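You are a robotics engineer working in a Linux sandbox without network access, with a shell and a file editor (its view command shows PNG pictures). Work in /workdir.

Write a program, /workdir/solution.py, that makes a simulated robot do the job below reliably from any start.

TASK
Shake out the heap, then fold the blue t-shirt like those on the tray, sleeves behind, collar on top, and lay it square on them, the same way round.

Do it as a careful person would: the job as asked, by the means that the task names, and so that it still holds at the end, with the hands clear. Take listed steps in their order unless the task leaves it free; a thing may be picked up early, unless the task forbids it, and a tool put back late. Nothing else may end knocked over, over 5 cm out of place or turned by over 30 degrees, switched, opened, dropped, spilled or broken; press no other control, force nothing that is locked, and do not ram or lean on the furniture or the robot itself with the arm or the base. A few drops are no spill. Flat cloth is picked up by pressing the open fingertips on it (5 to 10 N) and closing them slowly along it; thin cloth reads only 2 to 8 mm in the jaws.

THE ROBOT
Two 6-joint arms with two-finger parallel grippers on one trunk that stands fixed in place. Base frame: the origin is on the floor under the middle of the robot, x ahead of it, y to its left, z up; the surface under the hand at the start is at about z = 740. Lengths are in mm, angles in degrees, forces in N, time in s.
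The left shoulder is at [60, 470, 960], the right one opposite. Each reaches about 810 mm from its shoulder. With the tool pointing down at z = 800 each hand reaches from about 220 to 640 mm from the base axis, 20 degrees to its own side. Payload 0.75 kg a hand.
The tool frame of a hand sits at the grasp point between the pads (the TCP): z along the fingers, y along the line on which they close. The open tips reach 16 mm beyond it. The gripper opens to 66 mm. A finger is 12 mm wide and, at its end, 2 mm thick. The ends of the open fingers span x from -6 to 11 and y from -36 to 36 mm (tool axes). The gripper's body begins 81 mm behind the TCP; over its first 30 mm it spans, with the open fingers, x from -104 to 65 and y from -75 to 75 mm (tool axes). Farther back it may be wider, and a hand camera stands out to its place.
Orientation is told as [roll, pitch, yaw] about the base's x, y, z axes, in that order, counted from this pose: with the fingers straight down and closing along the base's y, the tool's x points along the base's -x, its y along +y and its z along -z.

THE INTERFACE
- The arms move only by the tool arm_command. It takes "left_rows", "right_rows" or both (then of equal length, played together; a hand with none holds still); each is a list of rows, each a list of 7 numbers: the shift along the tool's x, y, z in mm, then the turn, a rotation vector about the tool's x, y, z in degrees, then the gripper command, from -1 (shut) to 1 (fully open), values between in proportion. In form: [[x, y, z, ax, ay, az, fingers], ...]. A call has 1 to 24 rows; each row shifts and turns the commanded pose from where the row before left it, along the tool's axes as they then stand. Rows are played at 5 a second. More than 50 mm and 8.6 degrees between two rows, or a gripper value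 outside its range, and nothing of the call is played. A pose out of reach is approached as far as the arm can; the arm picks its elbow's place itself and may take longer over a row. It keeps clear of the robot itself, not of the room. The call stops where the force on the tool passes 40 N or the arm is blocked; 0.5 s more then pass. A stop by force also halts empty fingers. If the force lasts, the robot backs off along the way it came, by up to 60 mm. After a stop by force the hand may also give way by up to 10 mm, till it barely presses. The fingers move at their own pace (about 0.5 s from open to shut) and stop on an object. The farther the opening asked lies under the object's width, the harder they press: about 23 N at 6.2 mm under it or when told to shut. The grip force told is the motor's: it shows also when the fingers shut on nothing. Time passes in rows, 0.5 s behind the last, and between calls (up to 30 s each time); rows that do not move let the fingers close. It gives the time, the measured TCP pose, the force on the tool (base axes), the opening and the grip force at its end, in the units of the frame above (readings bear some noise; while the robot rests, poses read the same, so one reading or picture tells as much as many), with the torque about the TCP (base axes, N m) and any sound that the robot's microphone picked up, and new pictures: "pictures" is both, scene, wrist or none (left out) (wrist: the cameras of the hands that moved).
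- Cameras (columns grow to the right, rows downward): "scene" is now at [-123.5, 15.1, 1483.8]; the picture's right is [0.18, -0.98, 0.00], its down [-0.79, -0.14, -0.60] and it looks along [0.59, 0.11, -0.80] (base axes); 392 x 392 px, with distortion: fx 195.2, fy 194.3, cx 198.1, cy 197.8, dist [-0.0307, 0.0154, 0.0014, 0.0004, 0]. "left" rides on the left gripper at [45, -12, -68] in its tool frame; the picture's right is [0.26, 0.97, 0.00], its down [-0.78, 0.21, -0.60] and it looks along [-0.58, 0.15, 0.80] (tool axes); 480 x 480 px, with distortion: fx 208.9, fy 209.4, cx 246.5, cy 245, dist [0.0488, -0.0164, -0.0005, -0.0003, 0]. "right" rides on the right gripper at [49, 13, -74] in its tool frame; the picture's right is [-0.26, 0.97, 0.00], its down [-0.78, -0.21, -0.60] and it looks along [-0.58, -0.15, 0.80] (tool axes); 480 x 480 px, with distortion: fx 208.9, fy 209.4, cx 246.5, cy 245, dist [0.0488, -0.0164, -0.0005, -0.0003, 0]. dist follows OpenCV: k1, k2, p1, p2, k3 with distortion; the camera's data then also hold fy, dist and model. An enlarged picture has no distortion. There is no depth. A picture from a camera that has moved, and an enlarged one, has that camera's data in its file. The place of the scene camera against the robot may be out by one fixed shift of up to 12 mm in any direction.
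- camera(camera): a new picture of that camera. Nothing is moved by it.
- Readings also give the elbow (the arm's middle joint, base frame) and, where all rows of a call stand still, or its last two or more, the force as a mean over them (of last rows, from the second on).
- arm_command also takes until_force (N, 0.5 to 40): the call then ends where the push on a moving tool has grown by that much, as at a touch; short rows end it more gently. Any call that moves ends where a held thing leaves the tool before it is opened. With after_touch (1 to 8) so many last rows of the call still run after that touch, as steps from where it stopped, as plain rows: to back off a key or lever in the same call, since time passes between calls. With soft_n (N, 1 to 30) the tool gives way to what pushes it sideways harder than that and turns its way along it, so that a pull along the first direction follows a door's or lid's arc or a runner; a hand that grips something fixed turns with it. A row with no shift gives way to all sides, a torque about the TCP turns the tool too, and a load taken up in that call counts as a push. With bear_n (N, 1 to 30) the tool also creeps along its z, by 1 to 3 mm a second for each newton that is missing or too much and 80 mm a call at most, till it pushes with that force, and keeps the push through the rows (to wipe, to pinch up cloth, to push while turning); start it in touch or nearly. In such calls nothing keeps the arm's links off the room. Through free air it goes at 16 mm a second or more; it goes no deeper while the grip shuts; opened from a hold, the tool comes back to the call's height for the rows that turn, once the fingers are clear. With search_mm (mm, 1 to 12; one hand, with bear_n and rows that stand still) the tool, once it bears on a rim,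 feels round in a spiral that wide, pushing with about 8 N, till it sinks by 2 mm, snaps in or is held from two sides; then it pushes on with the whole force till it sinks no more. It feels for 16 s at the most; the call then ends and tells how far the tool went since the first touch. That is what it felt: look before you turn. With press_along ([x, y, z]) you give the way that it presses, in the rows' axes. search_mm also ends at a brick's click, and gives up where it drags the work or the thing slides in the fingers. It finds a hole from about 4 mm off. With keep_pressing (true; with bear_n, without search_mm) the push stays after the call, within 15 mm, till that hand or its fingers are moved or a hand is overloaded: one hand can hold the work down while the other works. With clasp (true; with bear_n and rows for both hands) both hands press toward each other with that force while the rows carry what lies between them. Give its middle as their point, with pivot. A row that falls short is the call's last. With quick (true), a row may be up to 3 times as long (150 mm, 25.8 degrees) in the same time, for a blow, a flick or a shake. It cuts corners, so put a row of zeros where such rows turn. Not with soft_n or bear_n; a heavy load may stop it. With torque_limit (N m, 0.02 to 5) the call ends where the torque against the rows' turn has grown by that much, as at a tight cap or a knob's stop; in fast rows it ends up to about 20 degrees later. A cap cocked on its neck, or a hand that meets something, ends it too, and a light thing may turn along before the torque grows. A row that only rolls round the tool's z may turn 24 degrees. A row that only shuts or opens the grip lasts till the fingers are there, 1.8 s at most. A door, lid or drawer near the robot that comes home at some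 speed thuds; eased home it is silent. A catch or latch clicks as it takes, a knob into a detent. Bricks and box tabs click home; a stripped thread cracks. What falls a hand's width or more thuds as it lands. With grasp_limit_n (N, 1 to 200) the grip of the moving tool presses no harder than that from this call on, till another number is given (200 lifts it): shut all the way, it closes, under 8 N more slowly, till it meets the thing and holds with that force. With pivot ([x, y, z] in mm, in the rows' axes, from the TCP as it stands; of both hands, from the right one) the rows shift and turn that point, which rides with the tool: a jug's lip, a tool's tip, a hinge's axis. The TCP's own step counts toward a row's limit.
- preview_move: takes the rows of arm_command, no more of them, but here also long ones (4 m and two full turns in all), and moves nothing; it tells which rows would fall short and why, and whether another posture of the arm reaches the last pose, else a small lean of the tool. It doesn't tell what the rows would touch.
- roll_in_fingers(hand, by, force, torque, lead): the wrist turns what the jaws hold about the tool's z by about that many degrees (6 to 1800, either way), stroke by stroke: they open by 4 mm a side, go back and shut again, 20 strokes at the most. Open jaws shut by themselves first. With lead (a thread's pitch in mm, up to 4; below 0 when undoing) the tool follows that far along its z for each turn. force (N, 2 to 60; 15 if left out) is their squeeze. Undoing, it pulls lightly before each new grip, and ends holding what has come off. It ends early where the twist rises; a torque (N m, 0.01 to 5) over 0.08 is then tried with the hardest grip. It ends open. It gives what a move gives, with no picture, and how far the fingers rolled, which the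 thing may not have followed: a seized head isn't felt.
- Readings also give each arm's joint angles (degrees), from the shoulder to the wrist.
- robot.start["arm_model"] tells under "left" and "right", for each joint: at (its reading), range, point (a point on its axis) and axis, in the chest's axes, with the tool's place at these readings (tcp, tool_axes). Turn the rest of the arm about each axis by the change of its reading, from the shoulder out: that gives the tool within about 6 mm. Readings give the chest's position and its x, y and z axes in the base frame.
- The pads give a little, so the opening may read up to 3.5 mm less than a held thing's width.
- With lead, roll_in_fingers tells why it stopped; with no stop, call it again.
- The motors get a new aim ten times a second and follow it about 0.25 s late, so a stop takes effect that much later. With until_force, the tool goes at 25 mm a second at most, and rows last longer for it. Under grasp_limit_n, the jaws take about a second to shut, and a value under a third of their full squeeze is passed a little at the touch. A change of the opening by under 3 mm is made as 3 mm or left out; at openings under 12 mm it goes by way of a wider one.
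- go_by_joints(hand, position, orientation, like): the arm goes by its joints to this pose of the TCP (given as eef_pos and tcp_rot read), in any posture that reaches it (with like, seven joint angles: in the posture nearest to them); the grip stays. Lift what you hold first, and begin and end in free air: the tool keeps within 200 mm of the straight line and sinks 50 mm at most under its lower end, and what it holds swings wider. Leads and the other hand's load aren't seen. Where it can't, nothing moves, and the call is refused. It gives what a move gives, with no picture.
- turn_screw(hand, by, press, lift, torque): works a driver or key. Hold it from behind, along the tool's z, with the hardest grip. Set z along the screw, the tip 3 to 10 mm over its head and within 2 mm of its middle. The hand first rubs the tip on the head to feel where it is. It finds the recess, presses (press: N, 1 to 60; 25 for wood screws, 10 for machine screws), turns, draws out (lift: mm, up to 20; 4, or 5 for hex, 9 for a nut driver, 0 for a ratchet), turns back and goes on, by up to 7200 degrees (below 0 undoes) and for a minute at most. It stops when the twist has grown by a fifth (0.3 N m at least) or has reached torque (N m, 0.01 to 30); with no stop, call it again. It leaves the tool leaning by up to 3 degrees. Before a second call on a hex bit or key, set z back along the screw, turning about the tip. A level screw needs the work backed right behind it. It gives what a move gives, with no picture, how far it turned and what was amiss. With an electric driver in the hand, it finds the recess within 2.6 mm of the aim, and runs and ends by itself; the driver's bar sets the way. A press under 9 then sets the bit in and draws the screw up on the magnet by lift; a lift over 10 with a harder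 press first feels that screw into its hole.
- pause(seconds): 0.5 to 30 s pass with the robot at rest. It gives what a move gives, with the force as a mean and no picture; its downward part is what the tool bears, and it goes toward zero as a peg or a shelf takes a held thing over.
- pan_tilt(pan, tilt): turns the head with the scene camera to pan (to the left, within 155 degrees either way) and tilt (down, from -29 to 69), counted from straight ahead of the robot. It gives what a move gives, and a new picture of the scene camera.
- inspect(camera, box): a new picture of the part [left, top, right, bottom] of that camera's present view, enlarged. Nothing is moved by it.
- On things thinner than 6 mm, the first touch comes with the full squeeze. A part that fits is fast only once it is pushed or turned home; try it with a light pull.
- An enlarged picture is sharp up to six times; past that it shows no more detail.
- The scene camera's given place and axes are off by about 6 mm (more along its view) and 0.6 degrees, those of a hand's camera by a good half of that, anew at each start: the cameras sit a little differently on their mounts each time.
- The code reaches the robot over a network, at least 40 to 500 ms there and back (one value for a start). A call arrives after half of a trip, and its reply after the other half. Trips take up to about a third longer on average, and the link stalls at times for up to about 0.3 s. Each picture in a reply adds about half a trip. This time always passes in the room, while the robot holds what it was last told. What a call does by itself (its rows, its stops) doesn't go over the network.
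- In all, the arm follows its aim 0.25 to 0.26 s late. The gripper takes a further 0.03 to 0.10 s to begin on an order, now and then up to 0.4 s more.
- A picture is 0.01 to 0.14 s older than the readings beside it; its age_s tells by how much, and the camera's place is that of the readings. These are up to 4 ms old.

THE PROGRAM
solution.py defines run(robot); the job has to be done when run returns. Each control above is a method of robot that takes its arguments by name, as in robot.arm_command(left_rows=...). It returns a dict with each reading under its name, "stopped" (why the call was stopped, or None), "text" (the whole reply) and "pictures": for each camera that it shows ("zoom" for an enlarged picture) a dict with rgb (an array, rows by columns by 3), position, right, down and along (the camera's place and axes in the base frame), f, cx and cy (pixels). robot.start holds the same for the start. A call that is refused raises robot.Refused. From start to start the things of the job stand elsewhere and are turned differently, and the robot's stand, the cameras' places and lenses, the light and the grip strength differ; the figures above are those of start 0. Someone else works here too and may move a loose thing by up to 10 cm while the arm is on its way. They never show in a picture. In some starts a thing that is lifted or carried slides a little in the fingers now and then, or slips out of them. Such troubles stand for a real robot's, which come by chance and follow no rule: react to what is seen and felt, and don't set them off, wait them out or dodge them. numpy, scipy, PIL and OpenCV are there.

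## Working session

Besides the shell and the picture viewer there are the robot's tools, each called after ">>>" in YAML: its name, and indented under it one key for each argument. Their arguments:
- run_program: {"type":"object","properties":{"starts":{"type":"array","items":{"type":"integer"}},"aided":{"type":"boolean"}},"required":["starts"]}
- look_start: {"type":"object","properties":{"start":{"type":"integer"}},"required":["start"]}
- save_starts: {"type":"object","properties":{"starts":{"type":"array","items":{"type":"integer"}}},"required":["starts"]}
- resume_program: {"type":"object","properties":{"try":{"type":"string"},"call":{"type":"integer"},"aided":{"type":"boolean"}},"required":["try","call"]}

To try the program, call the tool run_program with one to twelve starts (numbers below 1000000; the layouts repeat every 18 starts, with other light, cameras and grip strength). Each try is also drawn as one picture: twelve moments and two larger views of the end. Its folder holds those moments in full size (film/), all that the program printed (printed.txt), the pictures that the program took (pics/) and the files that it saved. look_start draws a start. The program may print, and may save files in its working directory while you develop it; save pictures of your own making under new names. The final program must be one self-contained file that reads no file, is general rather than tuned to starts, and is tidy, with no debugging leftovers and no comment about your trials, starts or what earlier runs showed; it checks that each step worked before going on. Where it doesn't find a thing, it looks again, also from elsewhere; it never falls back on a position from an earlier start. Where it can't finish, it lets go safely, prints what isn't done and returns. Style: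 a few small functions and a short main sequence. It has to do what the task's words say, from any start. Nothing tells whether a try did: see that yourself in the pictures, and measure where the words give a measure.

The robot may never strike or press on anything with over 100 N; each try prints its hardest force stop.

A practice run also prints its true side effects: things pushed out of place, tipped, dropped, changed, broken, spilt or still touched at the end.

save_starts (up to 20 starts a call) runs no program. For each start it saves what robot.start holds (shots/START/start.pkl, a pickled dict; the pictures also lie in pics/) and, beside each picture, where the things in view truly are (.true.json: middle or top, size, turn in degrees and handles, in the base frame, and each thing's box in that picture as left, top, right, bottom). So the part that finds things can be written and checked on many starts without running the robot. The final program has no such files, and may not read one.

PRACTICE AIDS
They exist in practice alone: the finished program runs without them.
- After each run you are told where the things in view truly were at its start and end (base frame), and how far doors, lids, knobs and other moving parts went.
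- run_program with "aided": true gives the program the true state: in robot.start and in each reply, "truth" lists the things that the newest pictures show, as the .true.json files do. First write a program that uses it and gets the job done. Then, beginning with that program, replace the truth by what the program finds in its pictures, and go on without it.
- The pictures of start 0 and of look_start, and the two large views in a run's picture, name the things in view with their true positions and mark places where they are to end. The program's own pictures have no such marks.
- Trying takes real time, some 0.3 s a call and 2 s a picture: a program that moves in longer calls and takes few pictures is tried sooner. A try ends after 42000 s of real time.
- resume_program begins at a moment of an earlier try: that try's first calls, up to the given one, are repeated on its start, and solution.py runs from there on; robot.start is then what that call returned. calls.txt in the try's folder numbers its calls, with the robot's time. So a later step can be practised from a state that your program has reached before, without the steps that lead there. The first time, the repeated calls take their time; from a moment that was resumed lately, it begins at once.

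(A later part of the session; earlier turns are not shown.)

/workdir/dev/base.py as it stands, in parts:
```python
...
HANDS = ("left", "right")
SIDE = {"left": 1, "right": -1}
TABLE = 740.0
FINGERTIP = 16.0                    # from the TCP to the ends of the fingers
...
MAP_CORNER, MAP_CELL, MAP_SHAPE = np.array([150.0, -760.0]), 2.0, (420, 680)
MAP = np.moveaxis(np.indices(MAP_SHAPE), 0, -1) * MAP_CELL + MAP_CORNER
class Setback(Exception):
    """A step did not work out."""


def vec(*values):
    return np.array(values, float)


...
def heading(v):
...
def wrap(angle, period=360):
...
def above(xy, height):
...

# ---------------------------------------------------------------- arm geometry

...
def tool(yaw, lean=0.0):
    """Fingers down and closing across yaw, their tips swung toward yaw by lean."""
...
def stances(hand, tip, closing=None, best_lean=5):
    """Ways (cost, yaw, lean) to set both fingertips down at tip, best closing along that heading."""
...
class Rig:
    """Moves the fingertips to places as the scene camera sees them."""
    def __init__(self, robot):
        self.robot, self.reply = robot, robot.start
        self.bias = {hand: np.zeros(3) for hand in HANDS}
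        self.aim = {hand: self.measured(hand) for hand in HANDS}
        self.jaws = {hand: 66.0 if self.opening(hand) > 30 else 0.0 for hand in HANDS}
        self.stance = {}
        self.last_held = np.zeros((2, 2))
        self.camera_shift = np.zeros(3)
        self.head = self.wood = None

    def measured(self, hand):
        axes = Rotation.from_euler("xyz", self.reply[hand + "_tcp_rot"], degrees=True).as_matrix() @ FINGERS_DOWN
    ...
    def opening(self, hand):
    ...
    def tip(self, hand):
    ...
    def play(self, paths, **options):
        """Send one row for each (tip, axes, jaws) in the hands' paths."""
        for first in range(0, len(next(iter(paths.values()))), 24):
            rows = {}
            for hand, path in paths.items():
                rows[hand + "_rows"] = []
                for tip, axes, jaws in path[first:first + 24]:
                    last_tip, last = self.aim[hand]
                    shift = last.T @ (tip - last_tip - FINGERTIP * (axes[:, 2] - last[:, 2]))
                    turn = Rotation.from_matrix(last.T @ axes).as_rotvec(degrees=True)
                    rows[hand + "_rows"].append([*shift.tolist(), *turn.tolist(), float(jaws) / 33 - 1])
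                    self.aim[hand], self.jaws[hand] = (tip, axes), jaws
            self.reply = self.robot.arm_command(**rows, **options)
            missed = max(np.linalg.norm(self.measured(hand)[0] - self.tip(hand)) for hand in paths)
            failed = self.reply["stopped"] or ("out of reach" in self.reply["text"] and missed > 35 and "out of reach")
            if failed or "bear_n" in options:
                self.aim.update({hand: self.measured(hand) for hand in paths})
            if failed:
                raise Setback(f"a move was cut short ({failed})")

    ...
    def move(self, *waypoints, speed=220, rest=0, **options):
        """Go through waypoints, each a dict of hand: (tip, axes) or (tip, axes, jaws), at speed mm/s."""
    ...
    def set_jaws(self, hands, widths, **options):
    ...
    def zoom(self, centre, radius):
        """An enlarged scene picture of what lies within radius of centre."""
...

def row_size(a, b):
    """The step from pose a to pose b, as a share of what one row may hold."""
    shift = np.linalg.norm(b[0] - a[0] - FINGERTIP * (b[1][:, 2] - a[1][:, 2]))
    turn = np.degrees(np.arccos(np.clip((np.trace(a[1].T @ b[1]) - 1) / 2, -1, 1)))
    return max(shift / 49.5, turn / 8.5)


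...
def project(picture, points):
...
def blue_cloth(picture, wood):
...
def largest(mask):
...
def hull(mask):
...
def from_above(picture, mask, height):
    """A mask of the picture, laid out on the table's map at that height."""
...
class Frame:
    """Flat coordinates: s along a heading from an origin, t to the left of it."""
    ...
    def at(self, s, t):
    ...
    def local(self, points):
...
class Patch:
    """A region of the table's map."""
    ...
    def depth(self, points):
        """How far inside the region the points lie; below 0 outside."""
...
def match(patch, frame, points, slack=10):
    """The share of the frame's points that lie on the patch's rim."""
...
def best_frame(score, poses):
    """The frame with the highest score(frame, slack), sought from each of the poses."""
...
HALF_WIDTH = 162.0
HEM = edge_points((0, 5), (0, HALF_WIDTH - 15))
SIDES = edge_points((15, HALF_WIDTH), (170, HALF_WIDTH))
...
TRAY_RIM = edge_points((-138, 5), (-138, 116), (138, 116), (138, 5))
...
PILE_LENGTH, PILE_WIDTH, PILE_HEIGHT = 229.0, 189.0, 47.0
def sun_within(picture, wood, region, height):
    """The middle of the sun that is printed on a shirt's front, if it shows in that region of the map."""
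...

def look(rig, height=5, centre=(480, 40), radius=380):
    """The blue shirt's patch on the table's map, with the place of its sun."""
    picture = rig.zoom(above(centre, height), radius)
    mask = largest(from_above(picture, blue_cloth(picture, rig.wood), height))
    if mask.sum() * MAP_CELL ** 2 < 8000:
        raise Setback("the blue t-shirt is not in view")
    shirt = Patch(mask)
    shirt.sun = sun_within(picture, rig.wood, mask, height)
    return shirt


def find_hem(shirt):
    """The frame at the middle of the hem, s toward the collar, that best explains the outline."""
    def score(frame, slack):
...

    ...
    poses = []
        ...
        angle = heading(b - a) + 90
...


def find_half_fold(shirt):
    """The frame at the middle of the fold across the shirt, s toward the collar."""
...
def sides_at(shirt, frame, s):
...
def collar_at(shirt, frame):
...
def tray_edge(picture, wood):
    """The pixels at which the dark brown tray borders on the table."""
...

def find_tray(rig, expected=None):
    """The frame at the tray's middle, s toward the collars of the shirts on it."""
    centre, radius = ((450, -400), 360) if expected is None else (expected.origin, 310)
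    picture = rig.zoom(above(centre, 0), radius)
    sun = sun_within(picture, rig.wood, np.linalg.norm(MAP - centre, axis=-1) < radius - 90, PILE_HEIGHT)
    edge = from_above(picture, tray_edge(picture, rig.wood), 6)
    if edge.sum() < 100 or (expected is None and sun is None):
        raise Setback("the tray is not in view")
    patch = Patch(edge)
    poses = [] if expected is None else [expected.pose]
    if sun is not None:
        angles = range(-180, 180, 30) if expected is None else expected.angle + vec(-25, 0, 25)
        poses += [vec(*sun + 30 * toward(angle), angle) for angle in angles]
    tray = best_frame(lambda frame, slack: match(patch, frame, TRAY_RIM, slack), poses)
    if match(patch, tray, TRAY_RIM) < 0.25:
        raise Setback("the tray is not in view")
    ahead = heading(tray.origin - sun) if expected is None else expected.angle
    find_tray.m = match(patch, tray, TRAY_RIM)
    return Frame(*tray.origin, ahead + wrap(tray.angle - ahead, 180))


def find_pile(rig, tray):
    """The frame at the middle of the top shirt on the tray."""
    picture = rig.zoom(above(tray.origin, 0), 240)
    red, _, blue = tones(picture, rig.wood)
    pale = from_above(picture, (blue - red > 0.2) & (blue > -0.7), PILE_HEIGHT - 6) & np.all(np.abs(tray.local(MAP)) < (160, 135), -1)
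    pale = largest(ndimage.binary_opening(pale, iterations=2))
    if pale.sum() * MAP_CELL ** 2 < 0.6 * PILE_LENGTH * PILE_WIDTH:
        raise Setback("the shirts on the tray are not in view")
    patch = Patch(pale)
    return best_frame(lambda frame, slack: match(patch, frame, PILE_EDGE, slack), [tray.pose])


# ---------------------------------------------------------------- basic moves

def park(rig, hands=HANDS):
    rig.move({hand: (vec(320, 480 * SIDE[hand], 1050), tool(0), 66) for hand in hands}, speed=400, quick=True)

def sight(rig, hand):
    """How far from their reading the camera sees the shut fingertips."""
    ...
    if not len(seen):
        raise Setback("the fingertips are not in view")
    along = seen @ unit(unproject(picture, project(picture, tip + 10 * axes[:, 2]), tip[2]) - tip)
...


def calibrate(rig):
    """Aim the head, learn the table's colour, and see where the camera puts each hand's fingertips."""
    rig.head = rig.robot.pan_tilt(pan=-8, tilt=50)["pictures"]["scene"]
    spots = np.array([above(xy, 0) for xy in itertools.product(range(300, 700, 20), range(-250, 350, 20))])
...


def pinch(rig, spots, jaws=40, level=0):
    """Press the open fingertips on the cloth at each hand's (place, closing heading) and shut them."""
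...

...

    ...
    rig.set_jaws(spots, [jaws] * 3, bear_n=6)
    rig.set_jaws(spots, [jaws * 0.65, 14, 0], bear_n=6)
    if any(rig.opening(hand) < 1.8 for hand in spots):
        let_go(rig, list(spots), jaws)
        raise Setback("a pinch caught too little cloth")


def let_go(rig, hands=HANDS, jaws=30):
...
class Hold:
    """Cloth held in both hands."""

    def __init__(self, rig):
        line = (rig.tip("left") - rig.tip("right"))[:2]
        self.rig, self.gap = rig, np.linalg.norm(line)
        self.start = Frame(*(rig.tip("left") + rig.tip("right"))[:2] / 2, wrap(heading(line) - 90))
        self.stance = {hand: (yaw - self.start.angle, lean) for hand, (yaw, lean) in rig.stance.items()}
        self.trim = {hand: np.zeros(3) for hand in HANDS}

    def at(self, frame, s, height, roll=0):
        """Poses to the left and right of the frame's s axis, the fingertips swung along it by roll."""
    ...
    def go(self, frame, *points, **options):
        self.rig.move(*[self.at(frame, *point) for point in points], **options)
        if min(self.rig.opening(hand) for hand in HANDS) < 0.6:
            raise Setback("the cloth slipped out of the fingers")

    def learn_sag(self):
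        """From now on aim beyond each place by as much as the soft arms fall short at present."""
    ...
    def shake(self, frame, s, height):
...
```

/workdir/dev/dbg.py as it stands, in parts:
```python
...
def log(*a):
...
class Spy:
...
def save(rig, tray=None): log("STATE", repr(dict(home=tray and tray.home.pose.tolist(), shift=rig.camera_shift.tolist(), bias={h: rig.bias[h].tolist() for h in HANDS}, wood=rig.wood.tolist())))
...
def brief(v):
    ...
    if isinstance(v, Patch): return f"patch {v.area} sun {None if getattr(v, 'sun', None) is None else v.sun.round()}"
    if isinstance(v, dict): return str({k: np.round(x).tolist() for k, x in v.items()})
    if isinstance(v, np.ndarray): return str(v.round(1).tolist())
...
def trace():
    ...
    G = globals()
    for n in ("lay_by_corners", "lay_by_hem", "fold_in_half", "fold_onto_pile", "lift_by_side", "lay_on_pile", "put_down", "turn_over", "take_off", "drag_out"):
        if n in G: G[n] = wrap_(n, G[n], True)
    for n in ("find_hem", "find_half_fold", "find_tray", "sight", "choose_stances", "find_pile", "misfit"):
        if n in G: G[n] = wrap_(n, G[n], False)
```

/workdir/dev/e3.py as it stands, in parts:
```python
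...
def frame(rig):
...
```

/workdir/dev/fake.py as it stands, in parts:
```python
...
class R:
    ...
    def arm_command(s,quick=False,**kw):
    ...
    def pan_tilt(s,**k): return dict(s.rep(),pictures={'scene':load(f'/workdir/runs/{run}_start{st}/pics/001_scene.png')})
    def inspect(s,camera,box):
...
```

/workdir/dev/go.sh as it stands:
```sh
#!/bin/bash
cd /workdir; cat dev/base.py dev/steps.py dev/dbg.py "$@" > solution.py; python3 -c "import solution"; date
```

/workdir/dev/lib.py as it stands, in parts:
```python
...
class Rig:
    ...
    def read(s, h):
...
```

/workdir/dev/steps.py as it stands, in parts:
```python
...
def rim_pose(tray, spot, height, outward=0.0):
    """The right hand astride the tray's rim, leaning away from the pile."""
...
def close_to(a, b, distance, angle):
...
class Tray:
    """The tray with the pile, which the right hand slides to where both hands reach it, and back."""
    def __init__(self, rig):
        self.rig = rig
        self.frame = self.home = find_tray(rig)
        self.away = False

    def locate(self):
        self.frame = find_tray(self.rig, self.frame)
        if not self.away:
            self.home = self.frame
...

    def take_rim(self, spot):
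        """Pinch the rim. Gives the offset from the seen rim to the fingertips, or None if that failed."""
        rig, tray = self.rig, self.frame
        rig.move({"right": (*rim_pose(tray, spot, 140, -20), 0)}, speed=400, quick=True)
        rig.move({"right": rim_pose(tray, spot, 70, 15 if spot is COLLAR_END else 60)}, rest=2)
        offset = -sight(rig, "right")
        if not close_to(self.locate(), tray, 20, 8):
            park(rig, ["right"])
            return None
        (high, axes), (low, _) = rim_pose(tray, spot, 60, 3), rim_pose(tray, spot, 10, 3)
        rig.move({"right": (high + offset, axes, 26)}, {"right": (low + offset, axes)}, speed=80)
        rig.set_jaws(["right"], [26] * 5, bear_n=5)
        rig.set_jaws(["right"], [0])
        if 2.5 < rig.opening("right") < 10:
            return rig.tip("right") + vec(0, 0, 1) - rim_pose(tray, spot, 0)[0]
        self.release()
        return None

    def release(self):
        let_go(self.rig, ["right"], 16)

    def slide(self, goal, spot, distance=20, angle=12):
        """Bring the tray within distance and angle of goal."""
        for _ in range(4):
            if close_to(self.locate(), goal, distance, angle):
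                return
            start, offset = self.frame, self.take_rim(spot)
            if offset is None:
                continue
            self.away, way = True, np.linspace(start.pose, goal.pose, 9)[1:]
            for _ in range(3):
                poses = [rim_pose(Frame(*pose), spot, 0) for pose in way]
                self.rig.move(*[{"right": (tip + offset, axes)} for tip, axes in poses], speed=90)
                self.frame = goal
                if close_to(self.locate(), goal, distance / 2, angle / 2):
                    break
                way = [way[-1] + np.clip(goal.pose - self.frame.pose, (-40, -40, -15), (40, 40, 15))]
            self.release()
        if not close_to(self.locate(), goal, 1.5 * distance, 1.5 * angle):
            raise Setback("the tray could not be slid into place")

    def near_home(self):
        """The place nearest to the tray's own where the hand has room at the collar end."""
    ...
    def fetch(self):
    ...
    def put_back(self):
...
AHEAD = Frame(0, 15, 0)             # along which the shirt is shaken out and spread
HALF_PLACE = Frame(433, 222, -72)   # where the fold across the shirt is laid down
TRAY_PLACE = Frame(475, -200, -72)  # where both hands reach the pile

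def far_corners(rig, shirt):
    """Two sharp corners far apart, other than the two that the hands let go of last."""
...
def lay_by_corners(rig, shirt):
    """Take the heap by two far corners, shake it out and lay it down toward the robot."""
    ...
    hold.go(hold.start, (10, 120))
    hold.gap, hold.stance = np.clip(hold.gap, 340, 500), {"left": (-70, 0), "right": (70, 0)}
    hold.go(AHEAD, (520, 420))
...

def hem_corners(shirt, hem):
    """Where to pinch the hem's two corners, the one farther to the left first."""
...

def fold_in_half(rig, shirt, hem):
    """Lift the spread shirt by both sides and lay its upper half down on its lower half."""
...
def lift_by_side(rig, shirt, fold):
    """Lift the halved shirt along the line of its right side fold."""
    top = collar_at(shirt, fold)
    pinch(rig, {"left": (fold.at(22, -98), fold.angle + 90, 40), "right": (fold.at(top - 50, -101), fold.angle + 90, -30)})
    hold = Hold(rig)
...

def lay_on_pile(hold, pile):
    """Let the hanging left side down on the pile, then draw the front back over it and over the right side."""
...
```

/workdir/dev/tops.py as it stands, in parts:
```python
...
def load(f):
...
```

View /workdir/tmp/a.png

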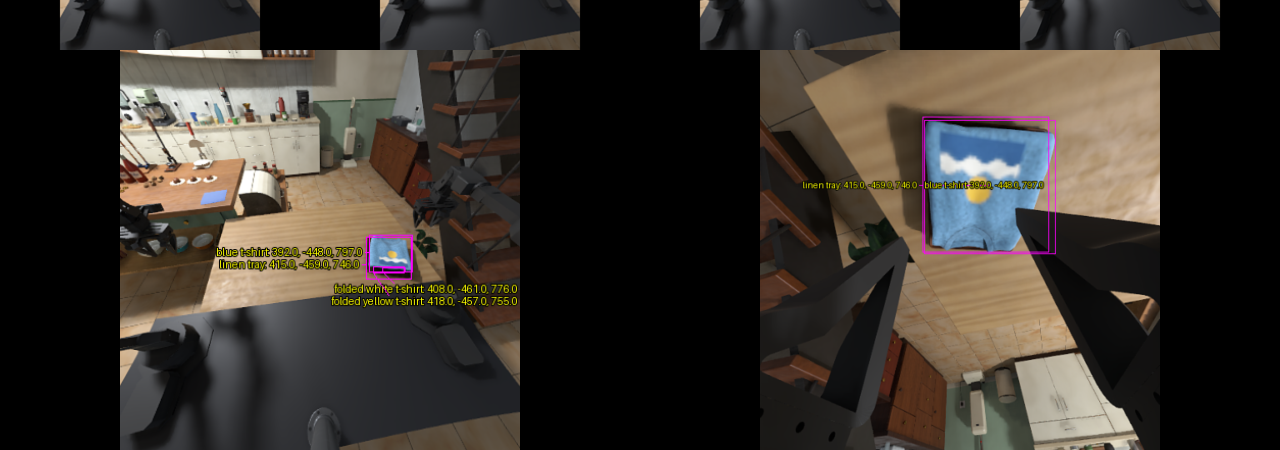

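```bash
cd /workdir && cat > dev/t_fit.py <<'EOF'
import sys; sys.path.insert(0,'/workdir/dev')
from base import *
from tops import load
import re,glob
class G: pass
for s in sys.argv[2].split(','):
    d=f'runs/{sys.argv[1]}_start{s}'; L=open(d+'/log.txt').read(); st=eval(re.search("STATE (.*)",L).group(1)); fs=sorted(glob.glob(d+'/pics/*zoom.png'))
    pile=Frame(*eval(re.findall(r'find_pile F(.*)',L)[-1]))
    for who in ('lay_on_pile','run'):
        l=[x for x in L.split('\n') if re.search(r'zoom\d+ '+who,x)][0]; p=load(fs[int(re.search(r'zoom(\d+)',l).group(1))]); p['position']=p['position']-st['shift']
        T=eval(l.split('| tray')[1]); f=Frame(*T[1][0][:2],T[1][1]+90); C=f.local(np.array(eval(l.split('| corners')[1].split('|')[0]))[:,:2])
        g=G(); g.wood=vec(*st['wood']); g.zoom=lambda *a:p; sh=look(g,PILE_HEIGHT+18); c=pile.local(sh.cells); S=np.array([sides_at(sh,pile,x) for x in (-95,-60,-25,10,45)]).round().astype(int)
        print(s,who[:3],'L',S[:,1].tolist(),'R',S[[0,2,4],0].tolist(),'s',round(c[:,0].min()),round(c[:,0].max()),'sun',None if sh.sun is None else pile.local(sh.sun).round(),*(['pile err',f.local(pile.origin).round(),round(pile.angle-f.angle)] if who=='run' else ['true',sorted(C.round().astype(int).tolist())]))
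EOF
python3 dev/t_fit.py 017 3,5,6,7,8,9,10,13,14,17 | sed 's/, /,/g; s/  */ /g'
```

```text
3 lay L [99,107,106,105,100] R [30,-39,-79] s -173 94 sun None true [[-158,81],[-138,-75],[73,103],[88,-77]]
3 run L [100,107,106,104,100] R [-95,-94,-89] s -174 96 sun [-45. 9.] pile err [1. 5.] -2
5 lay L [107,108,103,110,111] R [-2,15,-93] s -122 107 sun None true [[-120,-88],[-103,117],[74,102],[93,-82]]
5 run L [106,106,103,110,109] R [-108,-106,-102] s -126 107 sun [-35. -3.] pile err [4. 7.] -1
6 lay L [95,99,108,114,122] R [3,-75,-51] s -130 101 sun None true [[-119,84],[-115,-102],[67,105],[84,-83]]
6 run L [97,100,111,117,123] R [-114,-106,-98] s -133 102 sun [-41. -2.] pile err [-3. 0.] -1
7 lay L [0,89,93,96,97] R [0,-60,-37] s -63 99 sun None true [[-127,-82],[-125,70],[86,-76],[88,91]]
7 run L [83,89,93,95,94] R [-105,-103,-99] s -133 105 sun None pile err [3. 2.] -1
8 lay L [105,111,119,120,117] R [11,-62,-84] s -125 111 sun None true [[-118,-94],[-112,79],[84,102],[101,-80]]
8 run L [105,111,120,120,116] R [-107,-106,-102] s -127 114 sun [-30. -4.] pile err [2. 2.] -1
9 lay L [0,0,98,107,109] R [0,-85,-61] s -54 111 sun None true [[-176,34],[-101,-114],[93,97],[115,-52]]
9 run L [72,63,98,104,105] R [-136,-100,-99] s -187 113 sun None pile err [1. 3.] -1
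10 lay L [84,93,97,94,86] R [12,-67,-98] s -138 100 sun None true [[-124,-83],[-105,91],[85,-92],[99,50]]
10 run L [84,93,98,94,86] R [-104,-107,-108] s -139 105 sun [-38. -0.] pile err [2. 0.] -3
13 lay L [104,104,107,109,104] R [23,-57,-89] s -129 106 sun None true [[-128,-84],[-116,111],[88,97],[96,-85]]
13 run L [104,105,107,108,105] R [-105,-104,-98] s -130 110 sun [-31. -7.] pile err [2. 6.] -3
14 lay L [101,105,106,105,102] R [-10,-33,-92] s -160 97 sun None true [[-149,95],[-126,-78],[81,99],[92,-82]]
14 run L [101,107,108,105,101] R [-97,-101,-95] s -160 102 sun [-34. 6.] pile err [2. 7.] -3
17 lay L [106,109,111,107,102] R [19,-57,-83] s -129 109 sun None true [[-125,-82],[-125,104],[87,95],[98,-83]]
17 run L [108,109,110,106,102] R [-101,-102,-95] s -132 108 sun [-34. -0.] pile err [2. 5.] -1
```

```bash
cd /workdir && for d in runs/017_start* runs/015_start*; do grep -A1 "^  hem" $d/log.txt | grep -v "^--" | sed 's/ after.*//; s/STEP/->/; s/  hem//; s/patch//; s/\.0 / /; s/, /,/g; s/lay_by_//; s/sun \[.*\]/sun/; s/sun None/-/' | tr '\n' ' ' | sed 's/-> corners/C |/g; s/-> hem/H |/g; s/-> fold_in_half/F/'; echo; done; python3 dev/ov.py 017 2 300 look,run
```

```text
 F[502,168,-105] [0.42,0.0] 185  35400 - C |  F[598,-2,-180] [0.93,0.97] 316  107468 - H |  F[265,24,0] [0.92,0.86] 409  140428 sun F 
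 F[435,82,-112] [0.42,0.0] 177  32316 - C |  F[605,12,-179] [0.95,0.81] 311  105364 - H |  F[263,7,0] [0.96,0.66] 393  126632 sun F 
 F[444,171,-97] [0.6,0.0] 190  34020 - C |  F[603,7,178] [0.95,0.83] 307  105472 - H |  F[277,10,-1] [0.95,0.75] 404  130668 sun F 
 F[558,108,-98] [0.61,0.0] 185  36628 - C |  F[579,53,-177] [0.93,0.95] 297  99592 - H |  F[264,9,1] [0.97,0.86] 406  137876 sun F 
 F[420,-186,58] [0.34,0.0] 179  34524 - C |  F[607,3,179] [0.95,0.88] 306  105044 - H |  F[271,4,0] [0.93,0.51] 393  130664 sun F  F[472,223,-85] [0.44,0.08] 199  39812 - C |  F[496,180,-100] [0.58,0.14] 205  37128 - C | 
 F[492,211,-92] [0.59,0.0] 186  34408 - C |  F[593,15,179] [0.93,0.9] 309  103612 - H |  F[276,5,3] [0.97,0.68] 385  130064 sun F 
 F[426,111,-114] [0.38,0.0] 185  34324 - C |  F[574,60,-181] [0.92,0.96] 294  98276 - H |  F[270,13,-2] [0.91,0.47] 404  137508 sun F 
 F[543,150,-105] [0.45,0.0] 191  37700 - C |  F[594,7,178] [0.93,0.89] 312  111156 - H |  F[262,7,2] [0.96,0.87] 406  140380 sun F 
 F[404,162,260] [0.6,0.0] 197  34568 - C |  F[577,53,-176] [0.94,0.95] 296  100484 - H |  F[265,7,1] [0.93,0.8] 390  133948 sun F 
 F[442,197,-97] [0.43,0.0] 178  35192 - C |  F[614,10,179] [0.95,0.93] 328  113944 - H |  F[258,8,0] [0.96,0.97] 427  146904 sun F 
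 F[452,11,-123] [0.4,0.0] 189  35820 - C |  F[581,63,-178] [0.91,0.85] 303  102916 - H |  F[264,8,1] [0.94,0.94] 416  144280 sun F 
 F[509,-18,-119] [0.55,0.0] 185  34680 - C |  F[589,45,-172] [0.91,0.68] 289  96528 - H |  F[264,1,-1] [0.93,0.49] 393  123820 sun C |  F[311,40,0] [0.97,0.24] 274  94776 sun C |  F[296,49,4] [0.86,0.21] 297  105824 sun C |  F[331,37,-1] [0.91,0.18] 287  98952 - C | 
 F[454,66,-104] [0.41,0.0] 169  34072 - C |  F[582,7,178] [0.97,0.98] 274  98064 - H |  F[258,14,-1] [0.9,0.89] 370  120976 sun F 
 F[384,41,-122] [0.39,0.0] 184  34580 - C |  F[613,13,180] [0.85,0.96] 309  108240 - H |  F[254,6,1] [0.98,0.77] 406  135800 sun F 
 F[557,108,-99] [0.56,0.0] 184  36528 - C |  F[589,50,-176] [0.91,0.74] 291  97572 - H |  F[267,15,0] [0.98,0.53] 367  119852 sun C |  F[301,-4,2] [0.89,0.2] 288  100852 sun C |  F[341,-33,7] [0.93,0.21] 304  102496 sun C |  F[341,-28,4] [0.96,0.21] 300  102408 sun C | 
 F[418,-188,59] [0.33,0.0] 178  34500 - C |  F[588,53,-173] [0.95,0.65] 292  96532 - H |  F[263,12,3] [0.96,0.57] 383  123784 sun F 
 F[492,211,-92] [0.58,0.0] 187  34496 - C |  F[599,45,-176] [0.94,0.54] 294  95524 - C |  F[612,12,-179] [0.88,0.66] 304  103640 - H |  F[285,8,0] [0.97,0.62] 385  125952 sun F 
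 F[446,156,-110] [0.55,0.0] 206  34928 - C |  F[614,19,-180] [0.95,0.84] 306  106568 - H |  F[260,4,2] [0.92,0.66] 398  126148 sun F 
 F[535,149,-97] [0.57,0.0] 188  37724 - C |  F[610,11,178] [0.91,0.96] 311  109424 - H |  F[270,2,1] [0.91,0.83] 401  129992 sun F 
```

View /workdir/tmp/a.png

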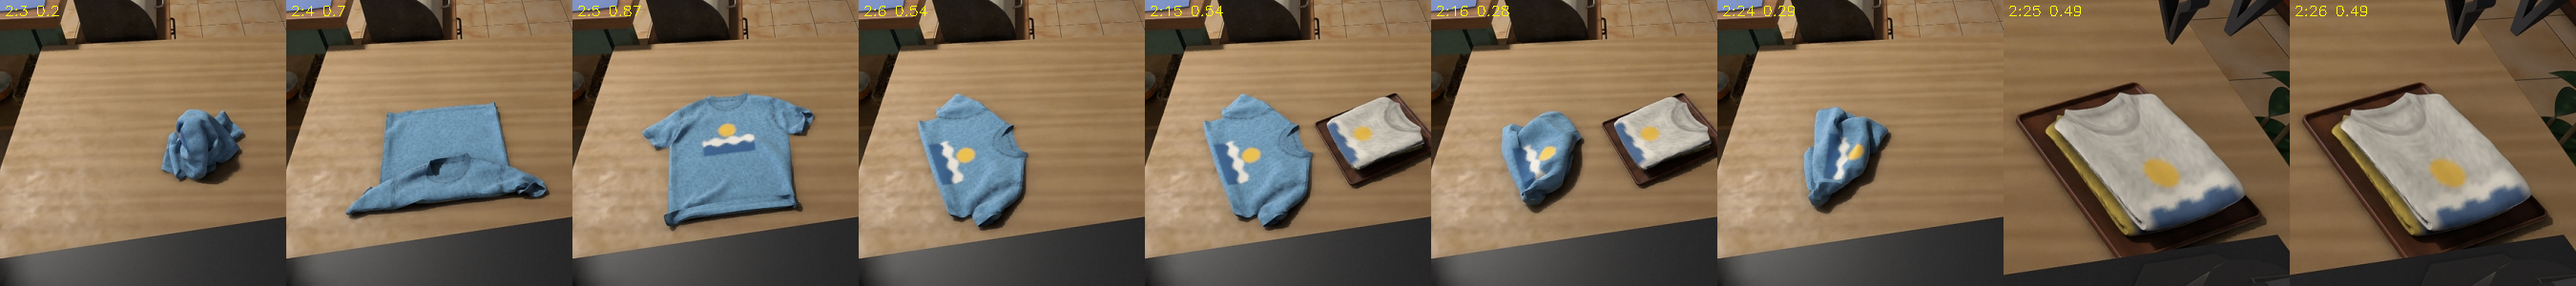

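```bash
cd /workdir && cp dev/base.py dev/base_017.py && cp dev/steps.py dev/steps_017.py && python3 - <<'EOF'
s=open('/workdir/dev/base.py').read()
def rep(a,b):
    global s
    assert s.count(a)==1,a
    s=s.replace(a,b)
def between(a,b,new):
    global s
    i=s.index(a); j=s.index(b,i); s=s[:i]+new+s[j:]
rep('''    """A step did not work out."""
''','''    """A step did not work out."""


class Unseen(Setback):
    """Something does not show in the picture."""
''')
rep('''        self.head = self.wood = None
''','''        self.head = self.wood = None
        self.pans = itertools.cycle([-8, -28, 10])
''')
between('''        for first in range(0, len(next''','''            missed = max(''','''        for first in range(0, len(next(iter(paths.values()))), 24):
            parts = {hand: [self.aim[hand], *path[first:first + 24]] for hand, path in paths.items()}
            rows = {hand + "_rows": [row(a, b) for a, b in zip(part, part[1:])] for hand, part in parts.items()}
            self.reply = self.robot.arm_command(**rows, **options)
            for hand, part in parts.items():
                self.aim[hand], self.jaws[hand] = part[-1][:2], part[-1][2]
''')
between('def row_size','# ------','''def row(a, b):
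    """The row that leads from pose a to pose b."""
    shift = a[1].T @ (b[0] - a[0] - FINGERTIP * (b[1][:, 2] - a[1][:, 2]))
    turn = Rotation.from_matrix(a[1].T @ b[1]).as_rotvec(degrees=True)
    return [*shift.tolist(), *turn.tolist(), float(b[2]) / 33 - 1]


def row_size(a, b):
    """The step from pose a to pose b, as a share of what one row may hold."""
    step = row(a, b)
    return max(np.linalg.norm(step[:3]) / 49.5, np.linalg.norm(step[3:6]) / 8.5)


''')
between('def look(','def find_hem','''def look(rig, height=5):
    """The blue shirt's patch on the table's map, with the place of its sun."""
    for radius in (380, 620):
        picture = rig.zoom(above((480, 40), height), radius)
        mask = largest(from_above(picture, blue_cloth(picture, rig.wood), height))
        if mask.sum() * MAP_CELL ** 2 > 10000:
            shirt = Patch(mask)
            shirt.sun = sun_within(picture, rig.wood, hull(mask), height)
            return shirt
    raise Unseen("the blue t-shirt is not in view")


def look_at_pile(rig, pile):
    """All blue cloth that shows on and around the pile, with the place of its sun."""
    height = PILE_HEIGHT + 18
    picture = rig.zoom(above(pile.origin, height), 230)
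    mask = from_above(picture, blue_cloth(picture, rig.wood), height) & (np.linalg.norm(MAP - pile.origin, axis=-1) < 230)
    mask = ndimage.binary_opening(mask, iterations=2)
    if mask.sum() * MAP_CELL ** 2 < 10000:
        raise Setback("the t-shirt does not lie on the pile")
    shirt = Patch(mask)
    shirt.sun = sun_within(picture, rig.wood, hull(mask), height)
    return shirt


''')
between('def find_tray','def find_pile','''def find_tray(rig, expected=None):
    """The frame at the tray's middle, s toward the collars of the shirts on it."""
    centre, radius = (vec(450, -400), 380) if expected is None else (expected.origin, 310)
    picture = rig.zoom(above(centre, 0), radius)
    edge = from_above(picture, tray_edge(picture, rig.wood), 6)
    if not edge.any():
        raise Unseen("the tray is not in view")
    patch, steps = Patch(edge), range(185 - radius, radius - 184, 25)
    angles = range(-90, 90, 15) if expected is None else expected.angle + np.arange(-30, 31, 15)
    poses = sorted((vec(*centre + (x, y), angle) for x, y, angle in itertools.product(steps, steps, angles)),
                   key=lambda pose: -match(patch, Frame(*pose), TRAY_RIM, 20))
    tray = best_frame(lambda frame, slack: match(patch, frame, TRAY_RIM, slack), poses[:6])
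    if match(patch, tray, TRAY_RIM) < 0.25:
        raise Unseen("the tray is not in view")
    if expected is not None:
        return tray
    sun = sun_within(picture, rig.wood, np.linalg.norm(MAP - tray.origin, axis=-1) < 85, PILE_HEIGHT)
    if sun is None:
        raise Unseen("the shirts on the tray are not in view")
    return Frame(*tray.origin, wrap(tray.angle + 180 * (tray.local(sun)[0] > 0)))


def find_rim(rig, rim):
    """Where along the frame's s axis the right hand's camera sees the tray end and the table begin."""
    picture = rig.robot.inspect(camera="right", box=[106, 40, 386, 320])["pictures"]["zoom"]
    across, along = np.arange(-55, 56), np.arange(0, 40, 2)
    points = above(rim.origin, 3) + across[:, None, None] * vec(*rim.axes[0], 0) + along[:, None] * rig.aim["right"][1][:, 0]
    pixels = project(picture, points - rig.bias["right"]).astype(np.float32)
    colours = cv2.remap(picture["rgb"], pixels[..., 0], pixels[..., 1], cv2.INTER_LINEAR, borderMode=cv2.BORDER_REPLICATE)
    lightness = np.median(np.log(colours + 12.0) @ (-1.5, 2.5, 0), 1)
    rise = ndimage.correlate1d(lightness, np.sign(np.arange(-10, 11)) / 10, mode="nearest")
    if rise.max() < 0.4 or abs(across[rise.argmax()]) > 40:
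        raise Setback("the tray's rim is not under the fingers")
    return across[rise.argmax()]


''')
rep('''        raise Setback("the shirts on the tray are not in view")''','''        raise Unseen("the shirts on the tray are not in view")''')
rep('''raise Setback("the fingertips are not in view")''','''raise Unseen("the fingertips are not in view")''')
between('    rig.head = rig.robot.pan_tilt','def pinch','''    rig.head = rig.robot.pan_tilt(pan=next(rig.pans), tilt=50)["pictures"]["scene"]
    spots = np.array([above(xy, 0) for xy in itertools.product(range(300, 700, 20), range(-250, 350, 20))])
    columns, rows = np.clip(np.round(project(rig.head, spots)), 0, len(rig.head["rgb"]) - 1).astype(int).T
    colours = rig.head["rgb"][rows, columns]
    rig.wood = np.median(colours[colours[:, 0] >= 0.9 * colours[:, 2]], 0)
    rig.move({hand: (vec(470, 135 * SIDE[hand], 925), tool(12 * SIDE[hand]), 0) for hand in HANDS}, rest=2)
    offsets = {hand: sight(rig, hand) for hand in HANDS}
    common = np.mean(list(offsets.values()), 0)
    rig.camera_shift += common
    for hand in HANDS:
        rig.bias[hand] += offsets[hand] - common
        rig.aim[hand] = (rig.tip(hand) + offsets[hand] - common, rig.aim[hand][1])
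    park(rig)


''')
rep('''    rig.set_jaws(spots, [jaws * 0.65, 14, 0], bear_n=6)
''','''    try:
        rig.set_jaws(spots, [jaws * 0.65, 14, 0], bear_n=6)
    except Setback:                 # a ridge that gives way between the pads ends the call as if it had slipped out
        rig.set_jaws(spots, [8, 0], bear_n=6)
''')
rep('''    """Cloth held in both hands."""''','''    """Cloth held in the hands that have pinched it."""''')
rep('''        line = (rig.tip("left") - rig.tip("right"))[:2]
        self.rig, self.gap = rig, np.linalg.norm(line)
        self.start = Frame(*(rig.tip("left") + rig.tip("right"))[:2] / 2, wrap(heading(line) - 90))
''','''        tips = [rig.tip(hand)[:2] for hand in HANDS if hand in rig.stance]
        self.rig, self.gap = rig, np.linalg.norm(tips[0] - tips[-1])
        self.start = Frame(*np.mean(tips, 0), wrap(heading(tips[0] - tips[-1]) - 90))
''')
rep("if min(self.rig.opening(hand) for hand in HANDS) < 0.6:","if min(self.rig.opening(hand) for hand in self.stance) < 0.6:")
open('/workdir/dev/base.py','w').write(s)

s=open('/workdir/dev/steps.py').read()
rep("self.frame = self.home = find_tray(rig)","self.frame = self.home = None")
between('    def take_rim','    def near_home','''    def take_rim(self, spot):
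        """Pinch the rim without touching the pile. Gives the offset from the seen rim to the fingertips."""
        rig, tray = self.rig, self.frame
        rig.move({"right": (*rim_pose(tray, spot, 150, -15), 28)}, speed=400, quick=True)
        rig.move({"right": rim_pose(tray, spot, 70, 15)}, rest=2)
        outward = find_rim(rig, Frame(*tray.place(spot), tray.angle + heading(spot))) - 2
        if not close_to(self.locate(), tray, 20, 8):
            raise Setback("the tray has been moved")
        rig.move({"right": rim_pose(tray, spot, 55, outward + 3)}, {"right": rim_pose(tray, spot, 30, outward + 3)}, speed=80, rest=1)
        (low, axes), lag = rim_pose(tray, spot, 10, outward), rig.tip("right") - rig.measured("right")[0]
        rig.move({"right": (low + lag * (1, 1, 0), axes)}, speed=50)
        rig.set_jaws(["right"], [28] * 5, bear_n=5)
        self.away = True
        rig.set_jaws(["right"], [0])
        if not 4 < rig.opening("right") < 10:
            raise Setback("the fingers missed the tray's rim")
        return rig.tip("right") + vec(0, 0, 1) - rim_pose(tray, spot, 0)[0]

    def steer(self, goal, spot, distance, angle):
        way = np.linspace(self.frame.pose, goal.pose, 9)[1:]
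        offset = self.take_rim(spot)
        for _ in range(3):
            poses = [rim_pose(Frame(*pose), spot, 0) for pose in way]
            try:
                self.rig.move(*[{"right": (tip + offset, axes)} for tip, axes in poses], speed=90)
            finally:
                self.frame = Frame(*way[np.argmin([np.linalg.norm(tip + offset - self.rig.tip("right")) +
                                                   100 * np.linalg.norm(axes - self.rig.aim["right"][1]) for tip, axes in poses])])
            if close_to(self.locate(), goal, distance, angle):
                return
            way = [way[-1] + np.clip(goal.pose - self.frame.pose, (-30, -30, -12), (30, 30, 12))]

    def slide(self, goal, spot, distance=20, angle=12):
        """Bring the tray within distance and angle of goal."""
        for _ in range(4):
            if close_to(self.locate(), goal, distance, angle):
                return
            try:
                self.steer(goal, spot, distance / 2, angle / 2)
            except Setback as setback:
                print("Trying again:", setback)
            let_go(self.rig, ["right"], 16)
        if not close_to(self.locate(), goal, 1.5 * distance, 1.5 * angle):
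            raise Setback("the tray could not be slid into place")

''')
rep('''            self.away = False


''','''            self.away = False
        return True


''')
rep('''HALF_PLACE = Frame''','''ASIDE = Frame(440, -30, -85)        # where the hem is laid down for the hands to change corners
HALF_PLACE = Frame''')
rep("np.clip(hold.gap, 340, 500)","np.clip(hold.gap, 290, 500)")
between('def hem_corners','def fold_in_half','''def hem_grips(shirt, hem, side):
    """Where to pinch the hem's corners, the left hand on that side (1 or -1) of the hem's frame."""
    spots = {}
    for hand in HANDS:
        t = side * SIDE[hand]
        corner = shirt.rim[np.argmin(np.linalg.norm(shirt.rim - hem.at(-15, t * (HALF_WIDTH + 15)), axis=1))]
        spots[hand] = (corner + vec(15, -18 * t) @ hem.axes, hem.angle + 90 - 25 * SIDE[hand])
    return spots if spots["left"][0][1] - spots["right"][0][1] > -90 and in_reach([spot for spot, _ in spots.values()]) else None


def lift_by_hem(rig, spots):
    pinch(rig, spots)
    hold = Hold(rig)
    hold.gap = min(hold.gap, 285)
    if abs(hold.start.angle) > 45:
        hold.go(Frame(480, 15, hold.start.angle * 0.7), (0, 130))
    hold.stance = {"left": (-25, 15), "right": (25, 15)}
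    hold.go(AHEAD, (500, 200), (480, 520))
    hold.shake(AHEAD, 480, 520)
    return hold


def lay_by_hem(rig, spots):
    """Take the shirt by its hem, shake it and spread it with the collar away from the robot."""
    hold = lift_by_hem(rig, spots)
    hold.go(AHEAD, (725, 490), speed=300, quick=True, rest=2)
    hold.go(AHEAD, (735, 430), (715, 370), (660, 300), (360, 28), (279, 10), speed=200)
    let_go(rig)


def lay_aside(rig, spots):
    """Take the shirt by its hem and lay it down sideways, so that either hand reaches either corner."""
    hold = lift_by_hem(rig, spots)
    hold.go(Frame(470, 80, ASIDE.angle / 2), (0, 500))
    hold.stance = {"left": (30, 10), "right": (90, 0)}
    hold.go(ASIDE, (-245, 480), (-275, 400), rest=2)
    hold.go(ASIDE, (-290, 320), (-40, 28), (0, 10), speed=200)
    let_go(rig)


''')
rep('''def far_corners(''','''def in_reach(points):
    return all(stances(hand, above(point, 0)) for hand, point in zip(HANDS, points))


def far_corners(''')
rep(''' > 120 and \\
                all(stances(hand, above(point, 0)) for hand, point in zip(HANDS, points)):''',''' > 120 and in_reach(points):''')
rep('''(fold.at(22, -98), fold.angle + 90, 40), "right": (fold.at(top - 50, -101), fold.angle + 90, -30)})''','''(fold.at(24, -98), fold.angle + 90, 40), "right": (fold.at(top - 75, -100), fold.angle + 90, -30)}, jaws=48)''')
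s=s[:s.index('def lay_on_pile')]+'''def lay_on_pile(hold, pile, shift, farther, turn):
    """Let the hanging left side down on the pile, then draw the front back over it and over the right side."""
    back = Frame(*pile.at(shift - 19, -PILE_WIDTH / 2), pile.angle + 94)
    across = Frame(*back.at(farther, 2 * -turn), pile.angle + 91 + turn)
    top = PILE_HEIGHT
    hold.go(across, (45, top + 375), speed=180, rest=3)
    hold.learn_sag()
    hold.go(across, (50, top + 330), (215, top + 165), speed=130)
    hold.learn_sag()
    hold.go(back, (125, top + 135, 12), (80, top + 72, 24), (35, top + 24, 30), speed=110)
    hold.learn_sag()
    hold.go(back, (6, top + 14, 30), speed=60)
    return back


def misfit(shirt, pile):
    """How far the shirt is seen beyond the pile: at its fold end, at its collar, and along its left side."""
    along = pile.local(shirt.cells)[:, 0]
    left = vec(*[sides_at(shirt, pile, s)[1] for s in range(-90, 51, 35)]) - PILE_WIDTH / 2 - BULGE
    return -along.min() - PILE_LENGTH / 2, along.max() - PILE_LENGTH / 2, left


def fold_onto_pile(rig, tray):
    """Fold both sides behind the halved shirt while laying it on the pile, and lift it again until it lies square."""
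    tray.fetch()
    place, pile = tray.frame, find_pile(rig, tray.frame)
    shirt = look(rig, 8)
    hold = lift_by_side(rig, shirt, find_half_fold(shirt))
    correction = np.zeros(3)
    for limit in (13, 16, 19, 22):
        back = lay_on_pile(hold, pile, *correction)
        fold_end, collar, left = misfit(look_at_pile(rig, pile), pile)
        if fold_end + collar > 24 or not close_to(tray.locate(), place, 18, 6):
            break
        if max(abs(fold_end), abs(collar), *np.abs(left)) < limit and np.ptp(left) < limit + 5:
            let_go(rig, jaws=20)
            return pile
        correction += np.clip([(fold_end - collar) / 2, -1.5 * left.mean(), 0.5 * (left[-1] - left[0])], (-20, -30, -12), (20, 30, 12))
        hold.go(back, (60, PILE_HEIGHT + 110, 15), (110, PILE_HEIGHT + 230), (70, PILE_HEIGHT + 375))
    raise Setback("the t-shirt does not come to lie square on the pile")


def lies_square(rig, pile):
    shirt = look_at_pile(rig, pile)
    fold_end, collar, left = misfit(shirt, pile)
    right = -pile.local(shirt.cells)[:, 1].min() - PILE_WIDTH / 2 - BULGE
    return shirt.sun is not None and max(abs(fold_end), abs(collar), abs(right), abs(pile.local(shirt.sun)[1]), *np.abs(left)) < 25


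def take_off(rig, shirt, tray):
    """Pinch a shirt that lies askew on the tray, clear of the pile's edges."""
    beyond = np.max(np.abs(tray.local(shirt.cells)) - (PILE_LENGTH / 2, PILE_WIDTH / 2), 1)
    best = np.argmax(np.minimum(np.abs(beyond - 10), 2 * shirt.depth(shirt.cells)))
    spot = shirt.cells[best]
    pinch(rig, {"left" if spot[1] > 0 else "right": (spot,)}, level=(PILE_HEIGHT + 10) * (beyond[best] < 0))


def put_down(rig):
    """Shake out whatever cloth a hand still holds, lay it at length on the table, and clear the hands."""
    held = sorted((hand for hand in rig.stance if rig.jaws[hand] < 1 and rig.opening(hand) > 0.6), key=rig.opening)[-1:]
    empty = [hand for hand in HANDS if hand not in held and rig.jaws[hand] < 66]
    if empty:
        let_go(rig, empty)
    if held:
        hold = Hold(rig)
        hold.go(hold.start, (0, max(380, rig.tip(held[0])[2] - TABLE)))
        hold.stance = {held[0]: (-45 * SIDE[held[0]], 0)}
        hold.go(AHEAD, (470, 560))
        hold.shake(AHEAD, 470, 560)
        hold.go(Frame(300, 190, -28), (370, 480), (40, 30), (0, 12))
        rig.last_held = np.zeros((2, 2))
        let_go(rig, held)


def lies_halved(shirt):
    if shirt.sun is None:
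        return False
    fold = find_half_fold(shirt)
    return match(shirt, fold, HEM) > 0.6 and abs(collar_at(shirt, fold) - PILE_LENGTH - 6) < 20 and close_to(fold, HALF_PLACE, 120, 25)


def shows_hem(shirt, hem):
    return min(match(shirt, hem, HEM, 13), match(shirt, hem, SIDES, 13)) > 0.52 and collar_at(shirt, hem) > 262


def lies_spread(shirt, hem):
    return shirt.sun is not None and abs(wrap(hem.angle)) < 25 and collar_at(shirt, hem) > 360 and shirt.area > 115000


def next_step(rig, tray):
    """Look how the shirt lies and do what comes next. True once it lies square on the pile."""
    shirt = look(rig)
    if lies_halved(shirt):
        return lies_square(rig, fold_onto_pile(rig, tray))
    if np.all(np.abs(tray.locate().local(shirt.cells)) < (125, 100), 1).sum() > 500:
        take_off(rig, shirt, tray.frame)
        return False
    if tray.away:
        tray.put_back()
        return False
    hem = find_hem(shirt)
    side = -1 if shirt.sun is None else 1
    if shows_hem(shirt, hem) and lies_spread(shirt, hem):
        fold_in_half(rig, shirt, hem)
    elif shows_hem(shirt, hem) and hem_grips(shirt, hem, side):
        lay_by_hem(rig, hem_grips(shirt, hem, side))
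    elif shows_hem(shirt, hem) and hem_grips(shirt, hem, -side):
        lay_aside(rig, hem_grips(shirt, hem, -side))
    else:
        lay_by_corners(rig, shirt)
    return False


def persist(rig, step, tries):
    """Repeat a step, each time with free hands and the head aimed, until it gives True."""
    for _ in range(tries):
        try:
            put_down(rig)
            if rig.head is None:
                calibrate(rig)
            if step():
                return True
        except (Setback, rig.robot.Refused) as setback:
            print("Trying again:", setback)
            if isinstance(setback, Unseen):
                rig.head = None
    return False


def run(robot):
    rig = Rig(robot)
    tray = Tray(rig)
    if not persist(rig, lambda: next_step(rig, tray), 40):
        print("Not done: the blue t-shirt does not lie folded on the pile.")
    if not persist(rig, tray.put_back, 4):
        print("Not done: the tray is not back in its place.")
'''
open('/workdir/dev/steps.py','w').write(s)

s=open('/workdir/dev/dbg.py').read()
rep('"put_down", "turn_over", "take_off", "drag_out"','"lay_aside", "take_off"')
rep('"find_pile", "misfit")','"find_pile", "misfit", "find_rim", "lies_square")')
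rep("    if isinstance(v, dict): return str({k: np.round(x).tolist() for k, x in v.items()})","    if isinstance(v, dict): return str({k: np.round(np.hstack(x)).tolist() for k, x in v.items()})\n    if isinstance(v, tuple): return str(np.round(np.hstack(v)).astype(int).tolist()).replace(' ', '')\n    if isinstance(v, np.number): return str(round(float(v), 1))")
s+='''
def print(*a): log("SETBACK", *a)
_run, _locate = run, Tray.locate
def _loc(self):
    r = _locate(self)
    if "TRAY" not in globals(): globals()["TRAY"] = self; save(self.rig, self)
    return r
Tray.locate = _loc
def run(robot):
    t0 = time.time(); trace(); _run(Spy(robot))
    if "TRAY" in globals() and TRAY.rig.head: TRAY.rig.zoom(above(TRAY.frame.origin, 55), 200)
    log("real", time.time() - t0)
'''
open('/workdir/dev/dbg.py','w').write(s)
EOF
cat > dev/e13.py <<'EOF'
def run(robot):
    rig = Rig(Spy(robot)); trace(); calibrate(rig)
    log("--aside"); lay_aside(rig, {"left": (vec(290, 155), 65), "right": (vec(290, -130), 115)})
    for ang in (95, 80, 105):
        hem = Frame(*ASIDE.at(10, 0), ang); sp = {h: (hem.at(15, 144 * SIDE[h]), hem.angle + 90 - 25 * SIDE[h]) for h in HANDS}
        lay_by_hem(rig, sp)
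    for h, xy in (("left", vec(450, 150)), ("right", vec(475, -200))):
        log("--put", h); pinch(rig, {h: (xy,)}); put_down(rig)
    for c in ((0, 0, 0), (0, 30, 12), (0, 30, -12), (0, -30, 12)):
        fold = HALF_PLACE; pinch(rig, {"left": (fold.at(24, -98), fold.angle + 90, 40), "right": (fold.at(160, -100), fold.angle + 90, -30)}, jaws=48)
        hold = Hold(rig); hold.gap += 8; hold.go(hold.start, (35, 130), (70, 400)); back = lay_on_pile(hold, TRAY_PLACE, *c)
        hold.go(back, (60, PILE_HEIGHT + 110, 15), (110, PILE_HEIGHT + 230), (70, PILE_HEIGHT + 375)); let_go(rig)
EOF
dev/go.sh dev/e13.py; python3 dev/fake.py 013 6 2,3,4,6,6 2 | cut -c1-130 | awk '{k=$1 $2; if ($1=="CLOSE"||$1=="DECK") k=$1; if (k==p && ($1=="JOINT"||$1=="CLOSE"||$1=="DECK")) {n++; if(n%4==0) print} else {n=0; print}; p=k}'
```

```text
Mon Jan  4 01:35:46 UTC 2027Traceback (most recent call last):
  File "/workdir/dev/fake.py", line 59, in <module>
    S.run(R())
    ~~~~~^^^^^
  File "/workdir/solution.py", line 970, in run
    rig = Rig(Spy(robot)); trace(); calibrate(rig)
                                    ~~~~~~~~~^^^^^
  File "/workdir/solution.py", line 488, in calibrate
    rig.move({hand: (vec(470, 135 * SIDE[hand], 925), tool(12 * SIDE[hand]), 0) for hand in HANDS}, rest=2)
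    ~~~~~~~~^^^^^^^^^^^^^^^^^^^^^^^^^^^^^^^^^^^^^^^^^^^^^^^^^^^^^^^^^^^^^^^^^^^^^^^^^^^^^^^^^^^^^^^^^^^^^^^
  File "/workdir/solution.py", line 187, in move
    self.play({hand: path[1:] + path[-1:] * rest for hand, path in paths.items()}, **options)
    ~~~~~~~~~^^^^^^^^^^^^^^^^^^^^^^^^^^^^^^^^^^^^^^^^^^^^^^^^^^^^^^^^^^^^^^^^^^^^^^^^^^^^^^^^
  File "/workdir/solution.py", line 156, in play
    self.reply = self.robot.arm_command(**rows, **options)
                 ~~~~~~~~~~~~~~~~~~~~~~^^^^^^^^^^^^^^^^^^^
  File "/workdir/solution.py", line 923, in call
    log(f"  .{s.n} t={s.t}", "bear" if "bear_n" in kw else "", *[f"{h[0]} {r[h+'_eef_pos']} {r[h+'_tcp_rot']} F{r[h+'_wrist_force']} J{[round(j) for j in r[h+'_joint angles'][4:]] if h+'_joint angles' in r else ''} o={r[h+'_opening']}" for h in HANDS if h + "_rows" in kw])
    ~~~^^^^^^^^^^^^^^^^^^^^^^^^^^^^^^^^^^^^^^^^^^^^^^^^^^^^^^^^^^^^^^^^^^^^^^^^^^^^^^^^^^^^^^^^^^^^^^^^^^^^^^^^^^^^^^^^^^^^^^^^^^^^^^^^^^^^^^^^^^^^^^^^^^^^^^^^^^^^^^^^^^^^^^^^^^^^^^^^^^^^^^^^^^^^^^^^^^^^^^^^^^^^^^^^^^^^^^^^^^^^^^^^^^^^^^^^^^^^^^^^^^^^^^^^^^^^^^^^^^^^^^^^^^
  File "/workdir/solution.py", line 909, in log
    with open("log.txt", "a") as f: print(*a, file=f)
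                                    ~~~~~^^^^^^^^^^^^
TypeError: print() got an unexpected keyword argument 'file'
```

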